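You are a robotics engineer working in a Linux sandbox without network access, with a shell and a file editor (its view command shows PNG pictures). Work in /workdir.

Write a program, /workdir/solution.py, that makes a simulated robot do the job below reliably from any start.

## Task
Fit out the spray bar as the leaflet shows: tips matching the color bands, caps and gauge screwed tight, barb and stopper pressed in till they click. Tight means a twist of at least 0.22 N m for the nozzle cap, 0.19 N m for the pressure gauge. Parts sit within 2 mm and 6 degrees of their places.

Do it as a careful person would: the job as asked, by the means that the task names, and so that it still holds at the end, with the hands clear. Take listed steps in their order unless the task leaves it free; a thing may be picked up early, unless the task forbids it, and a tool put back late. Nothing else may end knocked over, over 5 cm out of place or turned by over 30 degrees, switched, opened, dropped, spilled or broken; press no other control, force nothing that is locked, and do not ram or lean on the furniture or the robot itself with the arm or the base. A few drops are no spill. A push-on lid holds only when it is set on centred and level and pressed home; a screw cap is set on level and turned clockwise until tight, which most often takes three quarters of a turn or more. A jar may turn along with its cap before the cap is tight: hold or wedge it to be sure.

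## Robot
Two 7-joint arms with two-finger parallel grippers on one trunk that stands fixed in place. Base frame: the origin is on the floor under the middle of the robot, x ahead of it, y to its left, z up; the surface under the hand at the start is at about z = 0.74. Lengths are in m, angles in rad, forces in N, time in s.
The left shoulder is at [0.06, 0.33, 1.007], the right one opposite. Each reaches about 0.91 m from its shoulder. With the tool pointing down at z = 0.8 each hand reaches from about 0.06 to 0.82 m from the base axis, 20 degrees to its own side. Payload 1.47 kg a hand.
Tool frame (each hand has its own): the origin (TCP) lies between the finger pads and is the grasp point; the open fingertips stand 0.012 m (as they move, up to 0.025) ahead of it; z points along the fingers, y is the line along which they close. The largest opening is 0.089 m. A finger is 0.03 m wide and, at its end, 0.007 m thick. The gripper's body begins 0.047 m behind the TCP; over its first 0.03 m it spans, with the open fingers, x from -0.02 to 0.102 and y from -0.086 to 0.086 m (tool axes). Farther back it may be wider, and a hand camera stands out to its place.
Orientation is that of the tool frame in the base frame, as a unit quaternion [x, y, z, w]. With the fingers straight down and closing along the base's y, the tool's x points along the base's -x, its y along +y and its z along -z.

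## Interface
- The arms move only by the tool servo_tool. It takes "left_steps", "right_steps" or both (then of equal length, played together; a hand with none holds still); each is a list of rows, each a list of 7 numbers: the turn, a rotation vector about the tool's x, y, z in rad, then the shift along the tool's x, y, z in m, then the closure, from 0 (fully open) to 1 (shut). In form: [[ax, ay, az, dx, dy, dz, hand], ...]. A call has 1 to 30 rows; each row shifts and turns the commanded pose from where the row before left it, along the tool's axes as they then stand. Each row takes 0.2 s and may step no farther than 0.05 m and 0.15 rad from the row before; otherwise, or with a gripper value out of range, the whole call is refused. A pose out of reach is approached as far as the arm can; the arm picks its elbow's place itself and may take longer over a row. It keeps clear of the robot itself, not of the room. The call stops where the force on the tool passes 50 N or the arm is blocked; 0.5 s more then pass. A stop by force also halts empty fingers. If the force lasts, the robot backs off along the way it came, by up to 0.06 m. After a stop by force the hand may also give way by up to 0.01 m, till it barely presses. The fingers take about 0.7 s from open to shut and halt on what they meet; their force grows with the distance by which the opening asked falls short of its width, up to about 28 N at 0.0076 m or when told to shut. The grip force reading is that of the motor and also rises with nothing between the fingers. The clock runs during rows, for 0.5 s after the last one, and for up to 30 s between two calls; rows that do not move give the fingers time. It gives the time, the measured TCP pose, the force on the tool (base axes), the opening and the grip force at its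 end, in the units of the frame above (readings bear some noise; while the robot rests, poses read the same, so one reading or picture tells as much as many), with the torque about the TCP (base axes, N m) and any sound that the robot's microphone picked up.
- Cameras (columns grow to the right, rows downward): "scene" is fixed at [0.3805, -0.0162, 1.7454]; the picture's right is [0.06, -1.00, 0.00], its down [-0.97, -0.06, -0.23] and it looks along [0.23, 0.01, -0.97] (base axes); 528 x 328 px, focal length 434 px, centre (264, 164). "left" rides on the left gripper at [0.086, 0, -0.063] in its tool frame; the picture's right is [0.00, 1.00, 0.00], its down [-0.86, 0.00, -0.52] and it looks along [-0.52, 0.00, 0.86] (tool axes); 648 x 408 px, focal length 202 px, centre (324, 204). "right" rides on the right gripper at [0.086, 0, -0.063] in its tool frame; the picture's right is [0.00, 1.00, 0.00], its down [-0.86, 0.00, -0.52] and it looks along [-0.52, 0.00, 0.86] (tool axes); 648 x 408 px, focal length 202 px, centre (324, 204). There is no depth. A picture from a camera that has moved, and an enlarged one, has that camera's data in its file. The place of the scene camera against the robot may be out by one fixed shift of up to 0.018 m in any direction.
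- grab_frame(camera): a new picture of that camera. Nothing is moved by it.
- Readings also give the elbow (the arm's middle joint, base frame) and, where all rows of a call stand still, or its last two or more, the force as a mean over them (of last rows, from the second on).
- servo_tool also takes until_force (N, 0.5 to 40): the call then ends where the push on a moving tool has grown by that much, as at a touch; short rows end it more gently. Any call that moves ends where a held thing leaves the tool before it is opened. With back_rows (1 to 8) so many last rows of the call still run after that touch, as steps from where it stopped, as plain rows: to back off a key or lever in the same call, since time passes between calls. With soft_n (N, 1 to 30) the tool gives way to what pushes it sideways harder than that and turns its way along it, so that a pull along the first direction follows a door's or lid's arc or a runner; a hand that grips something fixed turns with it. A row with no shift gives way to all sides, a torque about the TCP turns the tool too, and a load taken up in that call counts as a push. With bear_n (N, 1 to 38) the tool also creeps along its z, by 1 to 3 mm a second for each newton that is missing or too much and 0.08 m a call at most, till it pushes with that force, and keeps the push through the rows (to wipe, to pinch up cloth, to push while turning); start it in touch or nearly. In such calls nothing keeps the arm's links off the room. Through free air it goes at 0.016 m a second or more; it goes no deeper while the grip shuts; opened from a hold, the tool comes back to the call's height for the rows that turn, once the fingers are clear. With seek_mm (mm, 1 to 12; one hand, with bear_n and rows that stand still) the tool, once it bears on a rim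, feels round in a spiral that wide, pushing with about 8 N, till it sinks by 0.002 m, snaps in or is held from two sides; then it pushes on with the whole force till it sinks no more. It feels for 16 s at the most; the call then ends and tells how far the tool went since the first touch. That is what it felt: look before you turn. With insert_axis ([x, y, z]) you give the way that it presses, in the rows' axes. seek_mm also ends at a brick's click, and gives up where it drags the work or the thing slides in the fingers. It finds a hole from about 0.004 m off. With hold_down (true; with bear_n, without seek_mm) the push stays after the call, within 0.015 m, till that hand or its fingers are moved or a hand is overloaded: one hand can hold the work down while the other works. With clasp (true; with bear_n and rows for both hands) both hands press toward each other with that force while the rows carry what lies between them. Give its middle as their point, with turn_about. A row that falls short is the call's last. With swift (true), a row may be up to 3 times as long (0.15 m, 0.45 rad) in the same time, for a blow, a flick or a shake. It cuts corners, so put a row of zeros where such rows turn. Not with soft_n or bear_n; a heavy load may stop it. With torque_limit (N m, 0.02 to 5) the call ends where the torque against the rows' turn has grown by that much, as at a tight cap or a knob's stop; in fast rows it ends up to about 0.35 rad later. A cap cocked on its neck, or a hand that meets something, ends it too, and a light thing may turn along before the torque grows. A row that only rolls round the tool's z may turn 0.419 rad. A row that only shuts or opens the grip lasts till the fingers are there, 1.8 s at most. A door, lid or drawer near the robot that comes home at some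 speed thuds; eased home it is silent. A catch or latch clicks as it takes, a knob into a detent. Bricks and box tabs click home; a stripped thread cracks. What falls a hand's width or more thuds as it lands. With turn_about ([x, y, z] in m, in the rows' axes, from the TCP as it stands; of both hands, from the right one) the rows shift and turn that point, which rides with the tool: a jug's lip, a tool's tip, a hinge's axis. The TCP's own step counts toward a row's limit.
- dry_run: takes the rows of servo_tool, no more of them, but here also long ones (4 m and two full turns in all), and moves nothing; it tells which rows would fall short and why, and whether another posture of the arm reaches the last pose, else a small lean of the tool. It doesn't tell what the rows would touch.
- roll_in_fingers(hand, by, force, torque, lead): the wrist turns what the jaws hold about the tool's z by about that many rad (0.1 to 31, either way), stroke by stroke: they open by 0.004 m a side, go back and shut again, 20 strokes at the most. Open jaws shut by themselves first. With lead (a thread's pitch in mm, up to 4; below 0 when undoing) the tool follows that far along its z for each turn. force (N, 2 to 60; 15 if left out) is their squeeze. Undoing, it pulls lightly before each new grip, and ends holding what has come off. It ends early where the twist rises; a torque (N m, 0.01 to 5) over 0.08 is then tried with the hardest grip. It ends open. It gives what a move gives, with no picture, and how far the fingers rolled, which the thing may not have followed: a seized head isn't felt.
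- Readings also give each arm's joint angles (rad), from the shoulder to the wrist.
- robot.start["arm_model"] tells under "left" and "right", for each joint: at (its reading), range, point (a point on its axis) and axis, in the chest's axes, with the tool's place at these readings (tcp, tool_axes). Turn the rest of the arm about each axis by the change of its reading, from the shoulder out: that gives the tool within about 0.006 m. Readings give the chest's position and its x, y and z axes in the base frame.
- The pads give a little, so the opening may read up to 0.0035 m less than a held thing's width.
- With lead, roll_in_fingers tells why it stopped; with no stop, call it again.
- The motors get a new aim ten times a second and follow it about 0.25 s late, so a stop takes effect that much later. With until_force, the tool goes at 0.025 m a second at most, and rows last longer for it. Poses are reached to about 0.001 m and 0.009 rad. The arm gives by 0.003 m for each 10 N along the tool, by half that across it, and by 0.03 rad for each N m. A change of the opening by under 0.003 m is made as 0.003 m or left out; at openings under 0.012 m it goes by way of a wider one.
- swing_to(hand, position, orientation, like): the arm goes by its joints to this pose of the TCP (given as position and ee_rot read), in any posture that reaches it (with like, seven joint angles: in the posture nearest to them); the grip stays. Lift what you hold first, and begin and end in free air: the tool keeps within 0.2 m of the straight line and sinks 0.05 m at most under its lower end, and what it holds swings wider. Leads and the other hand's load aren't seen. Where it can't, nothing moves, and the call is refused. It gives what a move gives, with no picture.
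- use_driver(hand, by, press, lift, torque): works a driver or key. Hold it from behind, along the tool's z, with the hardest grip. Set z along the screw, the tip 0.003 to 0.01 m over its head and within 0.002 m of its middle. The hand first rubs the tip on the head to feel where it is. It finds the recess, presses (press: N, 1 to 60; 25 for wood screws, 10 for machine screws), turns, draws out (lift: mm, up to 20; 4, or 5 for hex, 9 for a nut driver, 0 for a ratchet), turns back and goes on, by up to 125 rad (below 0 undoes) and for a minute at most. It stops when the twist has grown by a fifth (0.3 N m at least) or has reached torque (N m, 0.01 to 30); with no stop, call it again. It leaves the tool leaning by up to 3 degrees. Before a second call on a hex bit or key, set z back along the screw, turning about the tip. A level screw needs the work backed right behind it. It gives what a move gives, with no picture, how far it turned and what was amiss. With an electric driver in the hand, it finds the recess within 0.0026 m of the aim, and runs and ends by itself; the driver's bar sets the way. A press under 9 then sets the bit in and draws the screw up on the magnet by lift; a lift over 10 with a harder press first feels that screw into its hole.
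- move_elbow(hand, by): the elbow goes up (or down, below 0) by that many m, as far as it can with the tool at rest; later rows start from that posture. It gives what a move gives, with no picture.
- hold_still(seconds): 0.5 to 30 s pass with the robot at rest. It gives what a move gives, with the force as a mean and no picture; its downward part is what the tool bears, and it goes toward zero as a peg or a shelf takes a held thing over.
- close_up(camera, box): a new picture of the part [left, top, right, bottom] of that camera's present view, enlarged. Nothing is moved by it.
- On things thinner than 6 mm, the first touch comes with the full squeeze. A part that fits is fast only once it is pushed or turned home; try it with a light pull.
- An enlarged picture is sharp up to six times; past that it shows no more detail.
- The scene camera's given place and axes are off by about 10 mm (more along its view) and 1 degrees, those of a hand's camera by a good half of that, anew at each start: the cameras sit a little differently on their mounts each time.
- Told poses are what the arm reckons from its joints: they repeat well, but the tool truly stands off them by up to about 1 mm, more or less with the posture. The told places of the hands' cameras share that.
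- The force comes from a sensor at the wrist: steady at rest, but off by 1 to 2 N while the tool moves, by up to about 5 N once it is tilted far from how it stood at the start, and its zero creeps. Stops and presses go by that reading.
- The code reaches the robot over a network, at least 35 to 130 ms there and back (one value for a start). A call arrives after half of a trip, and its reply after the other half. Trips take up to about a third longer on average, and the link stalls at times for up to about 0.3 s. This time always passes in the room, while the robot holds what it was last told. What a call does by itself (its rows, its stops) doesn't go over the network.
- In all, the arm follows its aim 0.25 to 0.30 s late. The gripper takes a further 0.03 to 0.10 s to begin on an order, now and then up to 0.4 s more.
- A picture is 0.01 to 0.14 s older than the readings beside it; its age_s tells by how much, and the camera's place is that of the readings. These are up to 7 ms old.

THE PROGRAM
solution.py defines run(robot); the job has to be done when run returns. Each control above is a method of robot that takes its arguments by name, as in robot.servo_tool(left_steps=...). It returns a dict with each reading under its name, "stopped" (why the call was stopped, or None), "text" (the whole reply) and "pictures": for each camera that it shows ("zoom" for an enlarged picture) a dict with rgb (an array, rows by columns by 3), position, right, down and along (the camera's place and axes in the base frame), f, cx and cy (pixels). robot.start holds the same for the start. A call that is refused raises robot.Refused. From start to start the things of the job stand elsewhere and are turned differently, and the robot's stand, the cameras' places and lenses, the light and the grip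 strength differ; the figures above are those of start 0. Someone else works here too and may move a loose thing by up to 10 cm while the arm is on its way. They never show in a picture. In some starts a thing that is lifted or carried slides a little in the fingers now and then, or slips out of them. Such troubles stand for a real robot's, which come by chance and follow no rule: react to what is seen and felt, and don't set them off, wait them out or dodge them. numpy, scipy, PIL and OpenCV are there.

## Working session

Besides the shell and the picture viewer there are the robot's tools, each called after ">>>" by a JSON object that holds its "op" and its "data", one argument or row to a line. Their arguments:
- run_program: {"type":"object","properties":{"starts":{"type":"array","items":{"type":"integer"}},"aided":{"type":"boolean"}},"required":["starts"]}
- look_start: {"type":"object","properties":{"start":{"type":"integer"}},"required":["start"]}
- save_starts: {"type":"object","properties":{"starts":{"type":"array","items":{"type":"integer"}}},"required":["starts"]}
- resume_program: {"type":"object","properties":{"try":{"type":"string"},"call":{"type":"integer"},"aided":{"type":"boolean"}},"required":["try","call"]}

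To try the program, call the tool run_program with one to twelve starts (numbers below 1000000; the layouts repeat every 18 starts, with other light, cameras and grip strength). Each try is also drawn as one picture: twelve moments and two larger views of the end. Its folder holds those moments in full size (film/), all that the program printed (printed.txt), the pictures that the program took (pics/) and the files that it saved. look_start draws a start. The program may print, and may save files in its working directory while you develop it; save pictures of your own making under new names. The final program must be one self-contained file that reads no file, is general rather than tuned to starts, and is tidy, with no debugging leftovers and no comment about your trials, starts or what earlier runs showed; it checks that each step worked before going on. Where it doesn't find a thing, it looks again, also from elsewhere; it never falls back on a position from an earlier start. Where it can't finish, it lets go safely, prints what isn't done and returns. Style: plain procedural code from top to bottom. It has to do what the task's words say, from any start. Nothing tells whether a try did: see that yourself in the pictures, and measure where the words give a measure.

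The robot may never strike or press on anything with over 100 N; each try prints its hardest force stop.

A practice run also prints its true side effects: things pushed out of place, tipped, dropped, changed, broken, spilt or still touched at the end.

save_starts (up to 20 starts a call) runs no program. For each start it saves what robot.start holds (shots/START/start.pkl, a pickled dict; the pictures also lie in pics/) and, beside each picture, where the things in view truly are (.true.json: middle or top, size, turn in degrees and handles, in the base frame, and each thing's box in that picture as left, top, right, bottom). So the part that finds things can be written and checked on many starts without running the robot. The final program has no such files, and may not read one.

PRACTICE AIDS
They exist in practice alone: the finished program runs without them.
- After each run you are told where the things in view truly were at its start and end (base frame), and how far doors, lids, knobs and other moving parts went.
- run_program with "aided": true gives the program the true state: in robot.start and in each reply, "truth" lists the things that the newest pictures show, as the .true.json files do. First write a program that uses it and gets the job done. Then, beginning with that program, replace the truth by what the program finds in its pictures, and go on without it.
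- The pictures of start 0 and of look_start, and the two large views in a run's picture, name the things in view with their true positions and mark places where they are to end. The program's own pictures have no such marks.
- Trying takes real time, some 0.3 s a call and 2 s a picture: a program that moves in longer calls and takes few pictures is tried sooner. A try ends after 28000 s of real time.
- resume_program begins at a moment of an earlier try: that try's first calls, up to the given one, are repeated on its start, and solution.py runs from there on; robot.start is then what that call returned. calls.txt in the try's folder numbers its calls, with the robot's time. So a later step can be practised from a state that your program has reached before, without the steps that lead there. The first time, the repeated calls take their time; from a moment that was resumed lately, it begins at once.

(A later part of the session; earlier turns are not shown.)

```bash
cd /workdir && wc -l dev/src/*.py dev/xl.py && cat dev/src/a_base.py
```

```text
  379 dev/src/a_base.py
  458 dev/src/b_vision.py
  224 dev/src/c_plan.py
   62 dev/src/d_look.py
  183 dev/src/e_job.py
   40 dev/src/z_log.py
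   27 dev/xl.py
 1373 total
"""Fit out the spray bar: strainers, gaskets, tips, caps, gauge, then barb and stopper.

Every part is found and measured with the hand cameras.  The bar may stand beyond the reach of an
upright tool, so the hands work leaning outward, camera on top, and hold the parts at that slant.
A tool pose is a place, a heading (where the camera side points) and a lean; the jaws close level.
Lengths are in metres and angles in radians, except where a name or a comment says mm.
"""
import cv2
import numpy as np
from scipy.ndimage import gaussian_filter1d, map_coordinates
from scipy.optimize import linear_sum_assignment
from scipy.spatial.transform import Rotation

MM = 0.001
DEG = np.pi / 180
UP = np.array([0.0, 0.0, 1.0])
TABLE = 0.74
TRAVEL_Z = 0.91
SIDE = {"left": 1, "right": -1}
OTHER = {"left": "right", "right": "left"}
FULL_OPEN = 0.0888
CAMERA_PLACE = np.array([0.086, 0.0, -0.063])
CAMERA_AXES = np.array([[0.0, -0.856, -0.517], [1.0, 0.0, 0.0], [0.0, -0.517, 0.856]])

arms = {}       # per hand: commanded pose, jaw closure, camera calibration
world = {}      # the robot, its last readings, and what has been seen of the table


class Trouble(Exception):
    """A step did not work out; the text says how."""


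# ---------------------------------------------------------------- geometry

def unit(v):
    return v / np.linalg.norm(v, axis=-1, keepdims=True)


def level(heading):
    return np.array([np.cos(heading), np.sin(heading), 0.0])


def wrap(angle):
    return (angle + np.pi) % (2 * np.pi) - np.pi


def across(a, b):
    """Distance between two places, seen from above."""
    return float(np.hypot(a[0] - b[0], a[1] - b[1]))


def tool_axes(heading, lean):
    x = np.cos(lean) * level(heading) + np.sin(lean) * UP
    z = np.sin(lean) * level(heading) - np.cos(lean) * UP
    return np.column_stack([x, np.cross(z, x), z])


def shoulder(hand):
    return np.array([0.06, 0.33 * SIDE[hand], 1.007])


def outward(hand, place):
    """Heading from the shoulder to a place."""
    way = place - shoulder(hand)
    return float(np.arctan2(way[1], way[0]))


def fingertip(opening):
    """How far the fingertips stand ahead of the TCP; they swing on links of 55 mm."""
    return np.sqrt(0.055 ** 2 - (opening / 2 - 0.009) ** 2) - 0.0299


# ---------------------------------------------------------------- motion

def ask(control, **arguments):
    reply = getattr(world["robot"], control)(**arguments)
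    if "left_position" in reply:
        world["readings"] = reply
    return reply


def reading(hand, name):
    return np.array(world["readings"][hand + "_" + name])


def tool_pose(hand):
    return reading(hand, "position"), Rotation.from_quat(reading(hand, "ee_rot")).as_matrix()


def opening(hand):
    return float(reading(hand, "gripper_width"))


def take_stock(hand):
    """Take the measured pose as the one that the tool is aimed at."""
    arm = arms[hand]
    arm["place"], arm["axes"] = tool_pose(hand)
    x, y, z = arm["axes"].T
    heading = arm["aim"][1] + wrap(np.arctan2(y[0], -y[1]) - arm["aim"][1])
    arm["aim"] = arm["place"], heading, float(np.arctan2(x[2], -z[2]))


def leg(start, end, stride=0.035, turn=0.12):
    """Poses along a straight way between two poses, eased at both ends."""
    span = max(np.linalg.norm(end[0] - start[0]) / stride, np.hypot(end[1] - start[1], end[2] - start[2]) / turn)
    count = max(1, int(np.ceil(span)))
    pace = np.ones(count) if count < 2 else np.r_[0.5, np.ones(count - 1), 0.5]
    return [tuple(a + share * (b - a) for a, b in zip(start, end)) for share in np.cumsum(pace) / pace.sum()]


def aim(hand):
    return arms[hand]["aim"]


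def rows_for(hand, poses):
    place, axes = arms[hand]["place"], arms[hand]["axes"]
    rows = []
    for next_place, heading, lean in poses:
        next_axes = tool_axes(heading, lean)
        turn = Rotation.from_matrix(axes.T @ next_axes).as_rotvec()
        rows.append(np.r_[turn, axes.T @ (next_place - place), arms[hand]["closure"]].tolist())
        place, axes = next_place, next_axes
    return rows


def follow(hand, poses, free=True, **options):
    """Play the poses; returns why the robot stopped short, or None.

    Rows are steps from the robot's own aim, which is not told.  While the tool is free, each
    measured pose improves the estimate of it.
    """
    arm = arms[hand]
    for first in range(0, len(poses), 30):
        batch = poses[first:first + 30]
        reply = ask("servo_tool", **{hand + "_steps": rows_for(hand, batch)}, **options)
        place, axes = batch[-1][0], tool_axes(*batch[-1][1:])
        trust = free * min(1.0, 0.4 + len(batch) / 25)
        measured, measured_axes = tool_pose(hand)
        turn = Rotation.from_matrix(axes.T @ measured_axes).as_rotvec()
        arm.update(aim=batch[-1], place=place + trust * (measured - place),
                   axes=axes @ Rotation.from_rotvec(0.4 * free * turn).as_matrix())
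        if reply["stopped"] or "bear_n" in options:
            take_stock(hand)
        if reply["stopped"]:
            return reply["stopped"]
    return None


def off_pose(hand):
    """Whether the tool stands clearly off its aim."""
    place, axes = tool_pose(hand)
    turn = Rotation.from_matrix(axes.T @ tool_axes(*aim(hand)[1:])).magnitude()
    return np.linalg.norm(place - aim(hand)[0]) > 5 * MM or turn > 2 * DEG


def wrist_places(hand, places, axes):
    """Where the wrist's middle is for these tool poses."""
    along = axes[..., 2]
    flange = places - 0.247 * along
    back = shoulder(hand) - flange
    return flange + 0.076 * unit(back - along * (back * along).sum(-1, keepdims=True))


def stretch(hand, places, axes):
    """Distance from shoulder to wrist; the arm is straight at 0.649."""
    return np.linalg.norm(wrist_places(hand, places, axes) - shoulder(hand), axis=-1)


def within_reach(hand, pose):
    """The pose, drawn toward the shoulder as far as need be."""
    place, heading, lean = pose
    while stretch(hand, place, tool_axes(heading, lean)) > 0.638:
        place = place - 0.003 * level(outward(hand, place))
    return place, heading, lean


def unwound(hand, pose):
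    """The same pose with its heading counted so that the wrist is twisted least."""
    straight = outward(hand, pose[0])
    return pose[0], straight + wrap(pose[1] - straight), pose[2]


def raised(pose, by):
    return pose[0] + UP * by, pose[1], pose[2]


def orbit(pose, centre, by):
    """The pose turned about an upright line."""
    return centre + Rotation.from_rotvec(UP * by).apply(pose[0] - centre), pose[1] + by, pose[2]


def travel(hand, pose):
    """Go straight up and then across, above everything, to a pose or to the place over it."""
    end = unwound(hand, raised(pose, max(0, TRAVEL_Z - pose[0][2])))
    for _ in range(3):
        start = aim(hand)
        top = raised(start, max(0, TRAVEL_Z - start[0][2]))
        crossing = [within_reach(hand, step) for step in leg(top, end, 0.03, 0.1)[:-1]] + [end]
        way = leg(start, top, 0.025) + [step for a, b in zip([top] + crossing, crossing)
                                        for step in (leg(a, b) if np.linalg.norm(a[0] - b[0]) > 0.045 else [b])]
        stopped = follow(hand, way)
        if stopped:
            raise Trouble("the %s arm stopped on its way: %s" % (hand, stopped))
        if not off_pose(hand):
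            return
        take_stock(hand)
    raise Trouble("the %s arm does not reach its pose" % hand)


def creep(hand, place, force=5.0, slow=4 * MM):
    """Move straight to a place, the last bit slowly, and stop at a touch; returns whether one came."""
    start, (_, heading, lean) = arms[hand]["place"], aim(hand)
    length = np.linalg.norm(place - start) + 1e-9
    way, fast = (place - start) / length, max(0, length - slow)
    marks = np.r_[np.linspace(0, fast, int(np.ceil(fast / (5 * MM))) + 1)[1:],
                  np.linspace(fast, length, int(np.ceil((length - fast) / MM)) + 1)[1:]]
    stopped = follow(hand, [(start + way * mark, heading, lean) for mark in marks], free=force < 6, until_force=force)
    if stopped:
        reached = start + way * ((tool_pose(hand)[0] - start) @ way)
        arms[hand].update(place=reached, axes=tool_axes(heading, lean), aim=(reached, heading, lean))
    return bool(stopped)


def lower_to(hand, height, force=5.0, slow=4 * MM):
    return creep(hand, np.r_[aim(hand)[0][:2], height], force, slow)


def glide(hand, *poses, stride=0.01):
    """Move through some poses in free air."""
    stopped = follow(hand, [step for a, b in zip((aim(hand),) + poses, poses) for step in leg(a, b, stride)])
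    if stopped:
        raise Trouble("the %s arm stopped on its way: %s" % (hand, stopped))


def settle(hand, pose, within=0.4 * MM, tries=4):
    """Go to a pose close by, and nudge the tool till it reads that near it."""
    place, heading, lean = pose
    for attempt in range(tries):
        nudge = 0.25 * DEG * np.array([np.cos(2.4 * attempt), np.sin(2.4 * attempt)]) * (attempt > 0)
        glide(hand, (place, heading + nudge[0], lean + nudge[1]))
        miss = place - tool_pose(hand)[0]
        if np.hypot(*miss[:2]) < within * (1 + attempt / tries) and abs(miss[2]) < 2.5 * within:
            return


def set_jaws(hand, gap):
    """Open or shut the jaws to that gap; returns the opening reached."""
    arms[hand]["closure"] = float(np.clip(1 - gap / FULL_OPEN, 0, 1))
    ask("servo_tool", **{hand + "_steps": [[0.0] * 6 + [arms[hand]["closure"]]]})
    return opening(hand)


def park(hand):
    travel(hand, (np.array([0.42, 0.50 * SIDE[hand], 1.0]), 20 * DEG * SIDE[hand], 10 * DEG))


# ---------------------------------------------------------------- pictures

def take_view(hand, box):
    """An enlarged picture from a hand camera, with the camera's calibrated pose."""
    picture = ask("close_up", camera=hand, box=[int(round(side)) for side in box])["pictures"]["zoom"]
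    place, axes = tool_pose(hand)
    arm = arms[hand]
    return {"rgb": picture["rgb"].astype(np.float32), "f": picture["f"],
            "centre": np.array([picture["cx"], picture["cy"]]), "hand": hand,
            "eye": place + axes @ arm["eye"], "axes": axes @ arm["eye_axes"],
            "tool": (place, axes), "opening": opening(hand)}


def project(view, points):
    local = (points - view["eye"]) @ view["axes"]
    return view["centre"] + view["f"] * local[..., :2] / local[..., 2:]


def on_plane(view, pixels, height):
    """Where the sight lines through these pixels meet a level plane."""
    flat = (np.asarray(pixels, float) - view["centre"]) / view["f"]
    rays = np.concatenate([flat, np.ones_like(flat[..., :1])], -1) @ view["axes"].T
    return view["eye"] + rays * (height - view["eye"][2]) / np.minimum(rays[..., 2:], -1e-3)


def view_of(hand, point, zoom):
    """A picture enlarged around a point of the room."""
    place, axes = tool_pose(hand)
    lens = arms[hand]["lens"]
    local = ((point - place) @ axes - arms[hand]["eye"]) @ arms[hand]["eye_axes"]
    half = lens["size"] / 2 / zoom
    middle = np.clip(lens["centre"] + lens["f"] * local[:2] / local[2], half, lens["size"] - half)
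    return take_view(hand, np.r_[middle - half, middle + half])


def sample(image, pixels):
    return map_coordinates(image, [pixels[..., 1] - 0.5, pixels[..., 0] - 0.5], order=1, mode="nearest")


def in_picture(view, pixels, border):
    return ((pixels > border) & (pixels < np.array(view["rgb"].shape[1::-1]) - border)).all(-1)


def find_edges(image, pixels, normals, reach):
    """Along each normal, the offset and the steepness of the image's steepest fall."""
    offsets = np.arange(-reach - 3, reach + 3.01, 0.5)
    profiles = sample(image, pixels[:, None] + offsets[:, None] * normals[:, None])
    fall = -2 * gaussian_filter1d(profiles, 2.0, axis=1, order=1)[:, 5:-5]
    best = fall[:, 1:-1].argmax(1) + 1
    before, peak, after = (fall[np.arange(len(best)), best + k] for k in (-1, 0, 1))
    fine = np.clip(0.5 * (before - after) / np.minimum(before - 2 * peak + after, -1e-9), -1, 1)
    return offsets[5:-5][best] + 0.5 * fine, peak * ((peak >= before) & (peak >= after))


def edge_equations(view, image, points, normals, pivot, reach, least):
    """How a shift and a turn about the pivot move an outline toward the picture's edges.

    Returns one row of six factors (pixels per metre and per radian) and one miss in pixels for
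    each outline point that has an edge within reach.
    """
    pixels = project(view, points)
    misses, steepness = find_edges(image, pixels, normals, reach)
    local = (points - view["eye"]) @ view["axes"]
    pull = np.column_stack([normals, -(normals * local[:, :2]).sum(1) / local[:, 2]])
    pull = (pull * view["f"] / local[:, 2:]) @ view["axes"].T
    good = (steepness > least) & in_picture(view, pixels, 4)
    return np.column_stack([pull, np.cross(points - pivot, pull)])[good], misses[good]


def robust_step(rows, misses, prior_rows, prior_misses, scale):
    """Least squares that lets stray edges go; the prior rows come in units of their spread."""
    step = np.zeros(rows.shape[1])
    for spread in (4 * scale, 2 * scale, scale, scale, scale):
        weights = 1 / (1 + ((misses - rows @ step) / spread) ** 2)
        step = np.linalg.solve((rows.T * weights) @ rows + prior_rows.T @ prior_rows,
                               (rows.T * weights) @ misses + prior_rows.T @ prior_misses)
    return step


# ---------------------------------------------------------------- camera calibration

def finger_outline(view):
    """Points on the finger edges that a hand's camera sees, and their normals in the picture."""
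    face, tip = view["opening"] / 2, fingertip(view["opening"])
    lines = []
    for side in (-1, 1):
        lines += [((x, side * face, tip - 0.75 * MM), (1, 0, 0), (0, -side, 0))
                  for x in np.linspace(-10, 10, 14) * MM]
        lines += [((-14.7 * MM, side * face, tip - back), (0, 0, 1), (0, -side, 0))
                  for back in np.linspace(5, 32, 18) * MM]
        lines += [((14.8 * MM, side * (face + out), tip - 0.9 * MM), (0, 1, 0), (0, 0, 1))
                  for out in np.linspace(2.5, 5.2, 6) * MM]
        lines += [((15.7 * MM, side * (face + 6.8 * MM), tip - back), (0, 0, 1), (0, side, 0))
                  for back in np.linspace(5, 18, 12) * MM if face > 30 * MM]
    points, tangents, outwards = (np.array(column, float) for column in zip(*lines))
    pixels = project(view, points)
    along = project(view, points + 0.1 * MM * tangents) - pixels
    normals = unit(np.column_stack([along[:, 1], -along[:, 0]]))
    side = np.sign(((project(view, points + 0.1 * MM * outwards) - pixels) * normals).sum(1))
    return points, normals * side[:, None]


def calibrate(hand):
    """Find how the camera sits on the hand from its view of the hand's own fingers."""
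    views = []
    for gap, boxes in ((0.02, [(243, 204, 405, 306)]), (FULL_OPEN, [(170, 220, 332, 322), (316, 220, 478, 322)])):
        set_jaws(hand, gap)
        views += [take_view(hand, box) for box in boxes]
    eye, axes = CAMERA_PLACE, unit(CAMERA_AXES.T).T
    pivot = np.array([0.0, 0.0, 0.015])
    for reach in (70, 50, 30, 16, 8, 4, 3, 3):
        found = []
        for view in views:
            view = dict(view, eye=eye, axes=axes)
            darkness = -view["rgb"][..., 2] / np.percentile(view["rgb"][..., 2], 75)
            found.append(edge_equations(view, darkness, *finger_outline(view), pivot, reach, 0.06))
        rows, misses = (np.concatenate(column) for column in zip(*found))
        steady = np.diag([1 / 0.01] * 3 + [1 / (0.1 * DEG if reach > 20 else 2 * DEG)] * 3) * max(1, reach / 4)
        step = robust_step(rows, misses, steady, np.zeros(6), max(0.4, reach / 12))
        back = Rotation.from_rotvec(-step[3:]).as_matrix()
        eye, axes = pivot + back @ (eye - pivot - step[:3]), back @ axes
    arms[hand].update(eye=eye, eye_axes=axes, table=np.median(chroma(views[0]["rgb"][:80]), (0, 1)))
    return np.sum(np.abs(misses) < 1.5) > 100
```

```bash
cd /workdir && cat dev/src/b_vision.py
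```

```text
# ---------------------------------------------------------------- shapes and colours

RING = np.array([level(turn) for turn in np.linspace(0, 2 * np.pi, 36, endpoint=False)])


def drum(bottom, top, radius, top_radius=None):
    """Corner points of a round piece; sizes in mm."""
    return np.r_[RING * radius + UP * bottom, RING * (top_radius or radius) + UP * top] * MM


def block(xs, ys, zs):
    """Corner points of a box; limits in mm."""
    return np.array([(x, y, z) for x in xs for y in ys for z in zs]) * MM


# Limits on (log red/green, log blue/green, log brightness), each taken against the table's:
# three weights, the least sum, and the sum's margin in a plain case.
COLOURS = {
    "yellow": [(0, -1, 0, 0.21, 0.35), (-1, -1, 0, 0.09, 0.15), (1, 0, 0, -0.12, 0.15)],
    "wood": [(0, -1, 0, 0.3, 0.25), (1, 0, 0, 0.12, 0.12)],
    "orange": [(1, 0.3, 0, 0.33, 0.2), (0, -1, 0, 0.27, 0.2), (1, 1, 0, -0.12, 0.15)],
    "red": [(1, 0, 0, 0.45, 0.45), (0, 1, 0, -0.33, 0.12), (1, -2, 0, 0.3, 0.3)],
    "green": [(-1, -1, 0, 0.45, 0.45), (-1, 0, 0, 0.1, 0.2)],
    "blue": [(-1, 1, 0, 0.28, 0.28), (0, 1, 0, 0.1, 0.15)],
    "purple": [(1, 1, 0, 0.4, 0.4), (0, 1, 0, 0.15, 0.15), (1, 0, 0, 0.1, 0.15)],
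    "black": [(0.7, -0.7, -1, 0.28, 0.25), (1, 0, 0, -0.04, 0.06), (-1, 0, 0, -0.4, 0.1), (0, 1, 0, -0.35, 0.1)],
    "dark": [(0, 0, -1, 0.0, 0.5)],
    "paper": [(0, 0.4, 1, 0.05, 0.2), (0, 1, 0, -0.45, 0.1), (1, -1, 0, 0.12, 0.08)],
    "white": [(1.2, -1.2, 1, 0.28, 0.3), (0, 1, 0, -0.5, 0.1), (1, -1, 0, 0.08, 0.08), (-1, 0, 0, -0.45, 0.1)],
}

# Per kind: its colour, the pieces in that colour, its other pieces, and the tilts at which it rests,
# the usual one first.  Heights count from the end that goes in first.
TIP = [drum(0, 4, 9.2), drum(4, 18, 6.5), drum(18, 20, 6.5, 4.5)]
KINDS = {
    "strainer": ("yellow", [drum(23.7, 26.6, 9.15), drum(0, 2, 6.3)], [drum(2, 23.7, 6.15)], (0, 83, 180)),
    "gasket": ("orange", [drum(0, 4, 9.15)], [], (0, 36)),
    "green tip": ("green", TIP, [], (0, 101, 180)),
    "yellow tip": ("yellow", TIP, [], (0, 101, 180)),
    "blue tip": ("blue", TIP, [], (0, 101, 180)),
    "red tip": ("red", TIP, [], (0, 101, 180)),
    "cap": ("black", [drum(0, 17, 16.6)], [], (0, 90)),
    "gauge": ("white", [drum(44, 44.5, 23.5)], [drum(22, 44, 25), drum(0, 22, 6.6)], (0, 50)),
    "barb": ("white", [drum(0.4, 34, 7.9), drum(14, 26, 13)] + [drum(low, low + 8, 9.2, 7.6) for low in (34, 42, 50)], [], (97, 0)),
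    "stopper": ("purple", [drum(0, 13, 5.9), drum(13, 29, 11.8)], [], (90, 0, 180)),
    "peg rack": ("wood", [block((-16, 16), (-97.5, 97.5), (0, 6))], [], (0,)),
    "strainer rack": ("wood", [block((-16.5, 16.5), (-100, 100), (0, 12))], [], (0,)),
    "fitting rack": ("wood", [block((-20, 20), (-82.5, 82.5), (0, 15))], [], (0,)),
    "nozzle": ("dark", [drum(-1, -1, 9.55)], [], ()),
    "inlet": ("dark", [drum(-1.2, -1.2, 8.2)], [], ()),
    "gauge port": ("dark", [drum(-1.2, -1.2, 6.85)], [], ()),
    "flush port": ("dark", [drum(-1.2, -1.2, 6.2)], [], ()),
}
LOOSE, RACKS = tuple(KINDS)[:10], tuple(KINDS)[10:13]
PEG_PLACES = (-0.075, -0.025, 0.025, 0.075)
PEG = [drum(6, 15, 7), drum(15, 19, 4)]
BANDS = ("green", "yellow", "blue", "red")

# The bar's ports: kind, place along the bar and height of the rim over the table, in mm.
PORTS = [("inlet", 220, 61), ("gauge port", 150, 61), ("nozzle", 75, 80), ("nozzle", 0, 80), ("nozzle", -75, 80),
         ("nozzle", -150, 80), ("flush port", -220, 61)]
STANDS = (-112.5, 112.5)
BAR = ([block((-13, 13), (-246, 246), (13, 33)), block((-9, 9), (-246, 246), (33, 39))]
       + [block((-44, 44), (y - 11, y + 11), (0, 9)) for y in STANDS]
       + [block((-19, 19), (y - 9, y + 9), (9, 49)) for y in STANDS]
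       + [drum(9, 13, 6) + np.array([x, y, 0]) * MM for x in (-32, 32) for y in STANDS]
       + [block((-17, 17), (y - 17, y + 17), (9, 43)) for _, y, _ in PORTS]
       + [drum(43, rim, 13.3) + np.array([0, y, 0]) * MM for _, y, rim in PORTS])


def placed(thing, pieces):
    return [thing["foot"] + piece @ thing["axes"].T for piece in pieces]


def solid(thing):
    return placed(thing, KINDS[thing["kind"]][1] + KINDS[thing["kind"]][2])


def radius_of(kind):
    return max(piece[:, 0].max() for piece in KINDS[kind][1] + KINDS[kind][2])


def middle(thing):
    points = np.concatenate(solid(thing))
    heights = (points - thing["foot"]) @ thing["axes"][:, 2]
    return thing["foot"] + thing["axes"][:, 2] * (heights.min() + heights.max()) / 2


def resting(kind, tilt, heading, floor):
    """A thing of that kind over the origin, tilted toward the heading and touching the floor."""
    thing = {"kind": kind, "foot": np.zeros(3), "axes": Rotation.from_euler("yz", [tilt, heading]).as_matrix()}
    thing["foot"] = UP * (floor - np.concatenate(solid(thing))[:, 2].min())
    return thing


def gripper_pieces(gap):
    """The gripper's boxes in the tool frame; the two finger plates come first."""
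    face, tip = gap / 2 / MM, fingertip(gap) / MM
    fingers = [((-15.5, 15.5), (0, 7), (-42, -0.5)), ((-9, 9), (7, 12.5), (-42, -6)), ((-16, 16), (0, 20), (-75, -40)),
               ((-8, 8), (15, 38), (-80, -48)), ((-8, 8), (15, min(58, 88 - face)), (-90, -60))]
    return ([block(xs, side * (face + np.array(ys)), tip + np.array(zs)) for xs, ys, zs in fingers for side in (-1, 1)]
            + [block((-29, 29), (-52, 52), (-100, -45)), block((-38, 38), (-52, 52), (-160, -100)),
               block((-58, -33), (-16, 16), (-118, -83)), block((70, 112), (-16, 16), (-100, -58)),
               block((-50, 50), (-50, 50), (-300, -160))])


def chroma(rgb):
    logs = np.log(rgb + 6)
    return np.stack([logs[..., 0] - logs[..., 1], logs[..., 2] - logs[..., 1]], -1)


def tones(view):
    """Hue and brightness of each pixel against the table's."""
    if "tones" not in view:
        rgb = cv2.GaussianBlur(view["rgb"], (0, 0), 0.6)
        hue, light = chroma(rgb), np.log(rgb + 6).mean(2)
        table = arms[view["hand"]]["table"]
        for width in (0.12, 0.06):
            bare = (np.abs(hue - table).max(2) < width) & (light > 3.7)
            table = np.median(hue[bare], 0) if bare.mean() > 0.03 else table
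        usual = np.median(light[bare]) if bare.any() else np.median(light)
        bare = (bare & (np.abs(light - usual) < 0.35)).astype(np.float32)
        lit, share = (cv2.blur(cv2.blur(image, (91, 91)), (91, 91)) for image in (bare * (light - usual), bare))
        view["tones"] = np.dstack([hue - table, light - usual - lit / (share + 0.05)]).astype(np.float32)
    return view["tones"]


def likeness(view, colour):
    """How well each pixel matches a colour: about 1 where it does, below 0 where it doesn't."""
    if colour not in view:
        limits = np.array(COLOURS[colour], np.float32)
        view[colour] = ((tones(view) @ limits[:, :3].T - limits[:, 3]) / limits[:, 4]).min(2)
    return view[colour]


def contrast(view, colour):
    """An image in which things of that colour stand out with true edges."""
    if (colour,) not in view:
        view[colour,] = tones(view) @ np.float32(COLOURS[colour][0][:3]) / COLOURS[colour][0][4]
    return view[colour,]


def covered(view, pieces):
    """The pixels that these pieces take up."""
    mask = np.zeros(view["rgb"].shape[:2], np.uint8)
    for piece in pieces:
        if ((piece - view["eye"]) @ view["axes"][:, 2]).min() > 0.01:
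            cv2.fillConvexPoly(mask, cv2.convexHull(project(view, piece).astype(np.int32)), 1)
    return mask > 0


def own_fingers(view):
    if "fingers" not in view:
        place, axes = view["tool"]
        mask = covered(view, placed({"foot": place, "axes": axes}, gripper_pieces(view["opening"])[:10]))
        view["fingers"] = cv2.dilate(mask.astype(np.uint8), np.ones((7, 7), np.uint8)) > 0
    return view["fingers"]


def pixels_per_mm(view, point):
    return view["f"] * MM / ((point - view["eye"]) @ view["axes"][:, 2])


# ---------------------------------------------------------------- fitting shapes to pictures

def outline(view, pieces, plain=()):
    """Points on the outline of some convex pieces, and the outline's normals in the picture.

    The plain pieces have no outline of their own; they only hide what lies behind them.
    """
    hulls, points, normals, owners = [], [], [], []
    for number, piece in enumerate(list(pieces) + list(plain)):
        corners = cv2.convexHull(project(view, piece).astype(np.float32), returnPoints=False)[:, 0]
        loop = piece[np.r_[corners, corners[0]]]
        flat = project(view, loop)
        sides = np.diff(flat, axis=0)
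        facing = unit(np.column_stack([sides[:, 1], -sides[:, 0]]) + 1e-12)
        way = np.r_[0, np.cumsum(np.linalg.norm(sides, axis=1))]
        stops = np.arange(0.5, way[-1], max(1.0, way[-1] / 150, pixels_per_mm(view, piece[0])))
        hulls.append((facing, (facing * flat[:-1]).sum(1), np.linalg.norm(piece.mean(0) - view["eye"])))
        points.append(np.column_stack([np.interp(stops, way, column) for column in loop.T]))
        normals.append(facing[np.searchsorted(way, stops) - 1])
        owners.append(np.full(len(stops), number))
    points, normals, owners = np.concatenate(points), np.concatenate(normals), np.concatenate(owners)
    beside, depths = project(view, points) + normals, np.array([hull[2] for hull in hulls])[owners]
    free = (owners < len(pieces)) & in_picture(view, beside, 3) & (sample(own_fingers(view), beside) == 0)
    for number, (facing, limits, depth) in enumerate(hulls):
        if number < len(pieces):
            free &= (owners == number) | ((beside @ facing.T - limits).max(1) > 0)
        else:
            free &= (depths < depth) | (((beside - 4 * normals) @ facing.T - limits).max(1) > 0)
    return points[free], normals[free]


def outline_of(view, thing):
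    return outline(view, *(placed(thing, pieces) for pieces in KINDS[thing["kind"]][1:3]))


def fit(view, thing, freedom, reaches):
    """Move a thing till its outline lies on the picture's edges, and note from 0 to 1 how well it does.

    Each row of freedom is a shift and a turn by which the thing may well be off; reaches are in mm.
    """
    colour, pieces = KINDS[thing["kind"]][:2]
    image, thing, freedom = contrast(view, colour), dict(thing), np.array(freedom)
    total, stiff = np.zeros(len(freedom)), 3 * np.eye(len(freedom))
    for reach in reaches:
        pivot = np.concatenate(placed(thing, pieces)).mean(0)
        scale = pixels_per_mm(view, pivot)
        rows, misses = edge_equations(view, image, *outline_of(view, thing), pivot, max(1.5, reach * scale), 0.05)
        step = robust_step(rows @ freedom.T, misses, stiff, -stiff @ total, max(0.5, reach * scale / 5))
        total += step
        move = step @ freedom
        turn = Rotation.from_rotvec(move[3:]).as_matrix()
        thing.update(foot=pivot + move[:3] + turn @ (thing["foot"] - pivot), axes=turn @ thing["axes"])
    points, normals = outline_of(view, thing)
    if len(points) < 12:
        return dict(thing, match=0.0)
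    pixels = project(view, points)
    misses, steepness = find_edges(image, pixels, normals, max(2.0, 1.5 * scale))
    filled = sample(likeness(view, colour), pixels - max(1.5, scale) * normals) > 0
    return dict(thing, match=float(np.mean(filled * (steepness > 0.06) / (1 + (misses / max(1.0, 0.7 * scale)) ** 2))))


def shift(way, size):
    return np.r_[np.array(way) * size, 0, 0, 0]


def twist(way, size):
    return np.r_[0, 0, 0, np.array(way) * size]


ON_A_FLOOR = [shift((1, 0, 0), 0.02), shift((0, 1, 0), 0.02), twist(UP, 0.7)]


def pegs():
    return [{"foot": rack["foot"] + rack["axes"][:, 1] * along, "axes": rack["axes"]}
            for rack in world["racks"] if rack["kind"] == "peg rack" for along in PEG_PLACES]


def floor_at(place):
    """Height of the table or rack under a place."""
    for rack in world["racks"]:
        size = KINDS[rack["kind"]][1][0].max(0)
        if (np.abs((place - rack["foot"]) @ rack["axes"])[:2] < size[:2]).all():
            return TABLE + size[2]
    return TABLE


def ways_to_rest(view, kind, pixel, heading):
    """The poses in which a thing of that kind could show at this pixel, the usual ones first."""
    spot = on_plane(view, pixel, TABLE + 0.012)
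    floor = TABLE if kind in RACKS else floor_at(spot)
    if kind == "gasket":
        peg = min(pegs(), key=lambda peg: across(peg["foot"], spot), default=None)
        away = across(peg["foot"], spot) if peg else 1.0
        poses = [(0, 0, TABLE + 0.015)] * (away < 0.007) + [(0, 0, floor)] * (away > 0.012)
        if 0.007 <= away < 0.018:
            poses.append((36 * DEG, np.arctan2(*(spot - peg["foot"])[1::-1]), floor))
        groups = [poses]
    elif kind in RACKS:
        groups = [[(0, heading + np.pi / 2, floor)]]
    else:
        turns = 8 if kind == "stopper" else 2
        groups = [[(tilt * DEG, heading + 2 * np.pi * turn / turns, floor) for turn in range(turns if tilt % 180 else 1)]
                  for tilt in KINDS[kind][3]]
    for group in groups:
        things = [resting(kind, *pose) for pose in group]
        for thing in things:
            shown = placed(thing, KINDS[kind][1][:1] if kind == "strainer" else KINDS[kind][1])
            centre = np.concatenate(shown).mean(0)
            thing["foot"] = thing["foot"] + on_plane(view, pixel, centre[2]) - centre
        yield things


def blobs(view, mask, least, most):
    """Middle pixel and heading of the long side for each patch whose area, in square mm, is in range."""
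    count, labels, stats, centres = cv2.connectedComponentsWithStats(mask.astype(np.uint8))
    for label in range(1, count):
        spot = on_plane(view, centres[label], TABLE)
        area = stats[label, cv2.CC_STAT_AREA] / pixels_per_mm(view, spot) ** 2
        if least < area < most and 0.27 < spot[0] < 0.98 and abs(spot[1]) < 0.62:
            ground = on_plane(view, np.argwhere(labels == label)[::3, ::-1], TABLE)[:, :2]
            long_side = np.linalg.eigh(np.cov(ground.T))[1][:, 1]
            yield centres[label] + 0.5, np.arctan2(long_side[1], long_side[0])


def cores(view, mask, radius):
    """What stays of a mask's patches, their holes filled, when that many mm are pared off."""
    filled = np.zeros(mask.shape, np.uint8)
    cv2.drawContours(filled, cv2.findContours(mask.astype(np.uint8), cv2.RETR_EXTERNAL, cv2.CHAIN_APPROX_SIMPLE)[0], -1, 1, -1)
    scale = pixels_per_mm(view, on_plane(view, np.array(mask.shape[::-1]) / 2, TABLE))
    return cv2.distanceTransform(filled, cv2.DIST_L2, 5) > radius * scale


def find(view, kind, hidden):
    """All things of a kind that the view shows outside the hidden pixels."""
    colour, pieces = KINDS[kind][:2]
    mask = (likeness(view, colour) > 0) & ~hidden
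    if kind in RACKS:
        spots = list(blobs(view, cores(view, mask, 3), 3000, 10000))
    else:
        pare = {"cap": 11, "gauge": 12, "barb": 3, "gasket": 0, "strainer": 1}.get(kind, 2)
        spots = list(blobs(view, cores(view, mask, pare), 15, 2500 if colour in ("white", "black") else 900))
    found = []
    for pixel, heading in spots:
        tries = []
        for rank, things in enumerate(ways_to_rest(view, kind, pixel, heading)):
            for thing in things:
                thing = fit(view, thing, ON_A_FLOOR, (7, 4, 2, 1.2))
                tries.append(dict(thing, match=thing["match"] - 0.12 * (rank > 0)))
            if any(thing["match"] > 0.8 for thing in tries):
                break
        best = max(tries, key=lambda thing: thing["match"], default=None)
        if best and best["match"] > 0.35 and in_picture(view, project(view, np.concatenate(placed(best, pieces))), 2).all():
            sight = unit(view["eye"] - best["foot"])
            found.append(dict(best, worth=best["match"] * sight[2] * pixels_per_mm(view, best["foot"]) ** 0.25))
    return found


def best_of(things, apart):
    """The things that no better seen one comes nearer to than that."""
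    kept = []
    for thing in sorted(things, key=lambda thing: -thing["worth"]):
        if all(across(middle(thing), middle(other)) > apart for other in kept):
            kept.append(thing)
    return kept


# ---------------------------------------------------------------- what stands on the table

GRID = np.stack(np.meshgrid(np.arange(0.3, 1.0, 0.002), np.arange(-0.62, 0.62, 0.002), [0.0], indexing="ij"), -1)[:, :, 0]


def from_above(view, image, height):
    """An image laid out on the grid, and the cells that the view holds."""
    pixels = project(view, GRID + UP * height)
    return sample(image, pixels), in_picture(view, pixels, 2)


def leaflet_pixels(view):
    """The pixels of any wide sheet of paper."""
    paper = cv2.morphologyEx((likeness(view, "paper") > 0).astype(np.uint8), cv2.MORPH_CLOSE, np.ones((5, 5), np.uint8))
    mask = np.zeros(paper.shape, np.uint8)
    for contour in cv2.findContours(paper, cv2.RETR_EXTERNAL, cv2.CHAIN_APPROX_SIMPLE)[0]:
        ground = on_plane(view, contour[:, 0], TABLE)
        if cv2.contourArea(ground[:, :2].astype(np.float32)) > 0.006 and ground[:, 0].mean() > 0.75 > 1.3 * abs(ground[:, 1].mean()):
            cv2.fillConvexPoly(mask, cv2.convexHull(contour), 1)
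    return mask > 0


def find_leaflet(views):
    """Slabs that step back and up over the leaning leaflet."""
    hides, shows = np.zeros((2,) + GRID.shape[:2], bool)
    for view in views:
        paper, seen = from_above(view, leaflet_pixels(view).astype(np.float32), TABLE)
        hides |= seen & (paper > 0.5)
        shows |= seen & (paper < 0.5) & (from_above(view, np.abs(tones(view)[..., :2]).max(2), TABLE)[0] < 0.07)
    cells = GRID[cv2.morphologyEx((hides & ~shows).astype(np.uint8), cv2.MORPH_OPEN, np.ones((3, 3), np.uint8)) > 0]
    if not len(cells):
        return []
    rim = cells[cv2.convexHull(cells[:, :2].astype(np.float32), returnPoints=False)[:, 0]]
    return [np.r_[rim + (0.014 * step, 0, TABLE + 0.045 * step), rim + (0.014 * step, 0, TABLE + 0.045 * (step + 1))]
            for step in range(7)]


def find_racks(views):
    """The wooden racks; the one for the gaskets has pegs where the other has dark holes."""
    racks = []
    for view in views:
        for rack in best_of([rack for kind in RACKS for rack in find(view, kind, leaflet_pixels(view))], 0.03):
            spots = [drum(10, 10, 4) + np.array([0, along, 0]) for along in PEG_PLACES]
            top, holes = (np.median(tones(view)[covered(view, placed(rack, pieces)), 2]) for pieces in (KINDS[rack["kind"]][1], spots))
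            holed = holes < top - 0.55
            racks.append(rack if rack["kind"] == "fitting rack" else dict(rack, kind="strainer rack" if holed else "peg rack"))
    return best_of(racks, 0.03)


def band_colours(views, bar):
    """How much of each band colour shows around the neck of each nozzle."""
    shares = np.zeros((4, len(BANDS)))
    for view in views:
        for row, (_, along, _) in enumerate(PORTS[2:6]):
            neck = covered(view, placed(bar, [drum(43, 55, 17) + np.array([0, along, 0]) * MM]))
            shares[row] += [(likeness(view, colour)[neck] > 0).sum() for colour in BANDS]
    return shares


def fit_bar(views, bar):
    """The bar shifted to where its bores show darkest within their rims, with that score."""
    shifts = np.array([(x, y, 0) for x in range(-18, 19, 2) for y in range(-8, 9, 2)]) * MM
    scores = np.zeros(len(shifts))
    for view in views:
        for kind, along, rim in PORTS:
            centre = bar["foot"] + (bar["axes"][:, 1] * along + UP * rim) * MM
            if in_picture(view, project(view, centre), 30):
                for sign, radius in ((1, 11.5), (-1, radius_of(kind) / MM - 2)):
                    pixels = project(view, centre + shifts[:, None] + RING[::2] * radius * MM)
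                    scores += sign * np.clip(sample(tones(view)[..., 2], pixels), -0.8, 0).mean(1)
    return dict(bar, foot=bar["foot"] + shifts[scores.argmax()], score=scores.max())


def find_stands(views):
    """The bar's middle and turn, by the red feet of its two stands; None if they don't show."""
    layers = [from_above(view, ((likeness(view, "red") > 0) & ~leaflet_pixels(view)).astype(np.float32), TABLE + 0.008)
              for view in views]
    red = sum(layer * seen for layer, seen in layers) / np.maximum(1, sum(seen for _, seen in layers))
    offsets = np.moveaxis(np.mgrid[-70:71, -70:71] * 2.0, 0, -1)
    tries = []
    for turn in np.arange(-90, 90, 3) * DEG:
        x, y = np.abs(offsets @ level(turn)[:2]), np.abs(np.abs(offsets @ level(turn + np.pi / 2)[:2]) - STANDS[1])
        feet, around = (20 < x) & (x < 44) & (y < 11), (20 < x) & (x < 52) & (y < 19)
        score = cv2.filter2D(red.astype(np.float32), -1, (1.5 * feet - 0.5 * around) / feet.sum(), borderType=cv2.BORDER_CONSTANT)
        tries.append((score.max(), turn, GRID[np.unravel_index(score.argmax(), score.shape)] + UP * TABLE))
    score, turn, foot = max(tries, key=lambda entry: entry[0])
    return (foot, turn) if score > 0.2 else None


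def find_ports(views, foot, turn):
    """The bar the right way round, and its ports with the colours of their bands; None if these don't show."""
    ends = [fit_bar(views, {"foot": foot, "axes": Rotation.from_euler("z", turn + half).as_matrix()}) for half in (0, np.pi)]
    for bar in sorted(ends, key=lambda bar: -bar["score"]):
        shares = band_colours(views, bar)
        rows, colours = linear_sum_assignment(np.sqrt(shares), maximize=True)
        if shares[rows, colours].min() > 25:
            bands = [None, None] + [BANDS[colour] for colour in colours] + [None]
            return bar, [{"kind": kind, "band": band, "axes": bar["axes"], "holds": [],
                          "foot": bar["foot"] + (bar["axes"][:, 1] * along + UP * rim) * MM}
                         for band, (kind, along, rim) in zip(bands, PORTS)]
    return None


def fitted_pieces():
    """The bar with all that has been fitted to it."""
    return placed(world["bar"], BAR) + [piece for port in world["ports"] for part in port["holds"] for piece in solid(part)]


def out_of_sight(view):
    """The pixels in which no loose part can show."""
    if "hidden" not in view:
        hidden = own_fingers(view) | leaflet_pixels(view) | covered(view, world["leaflet"][:1] + fitted_pieces())
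        view["hidden"] = cv2.dilate(hidden.astype(np.uint8), np.ones((3, 3), np.uint8)) > 0
    return view["hidden"]


def find_parts(view):
    """The loose parts that a view shows."""
    hidden = out_of_sight(view)
    wood = cv2.dilate(covered(view, [solid(rack)[0] for rack in world["racks"]]).astype(np.uint8), np.ones((5, 5), np.uint8)) > 0
    parts = [part for kind in LOOSE for part in find(view, kind, hidden | wood if KINDS[kind][0] == "yellow" else hidden)]
    return best_of(parts, 0.0175)


def in_plain_sight(view, part):
    pixels = project(view, np.concatenate(solid(part)))
    return in_picture(view, pixels, 8).all() and sample(out_of_sight(view), pixels).mean() < 0.25
```

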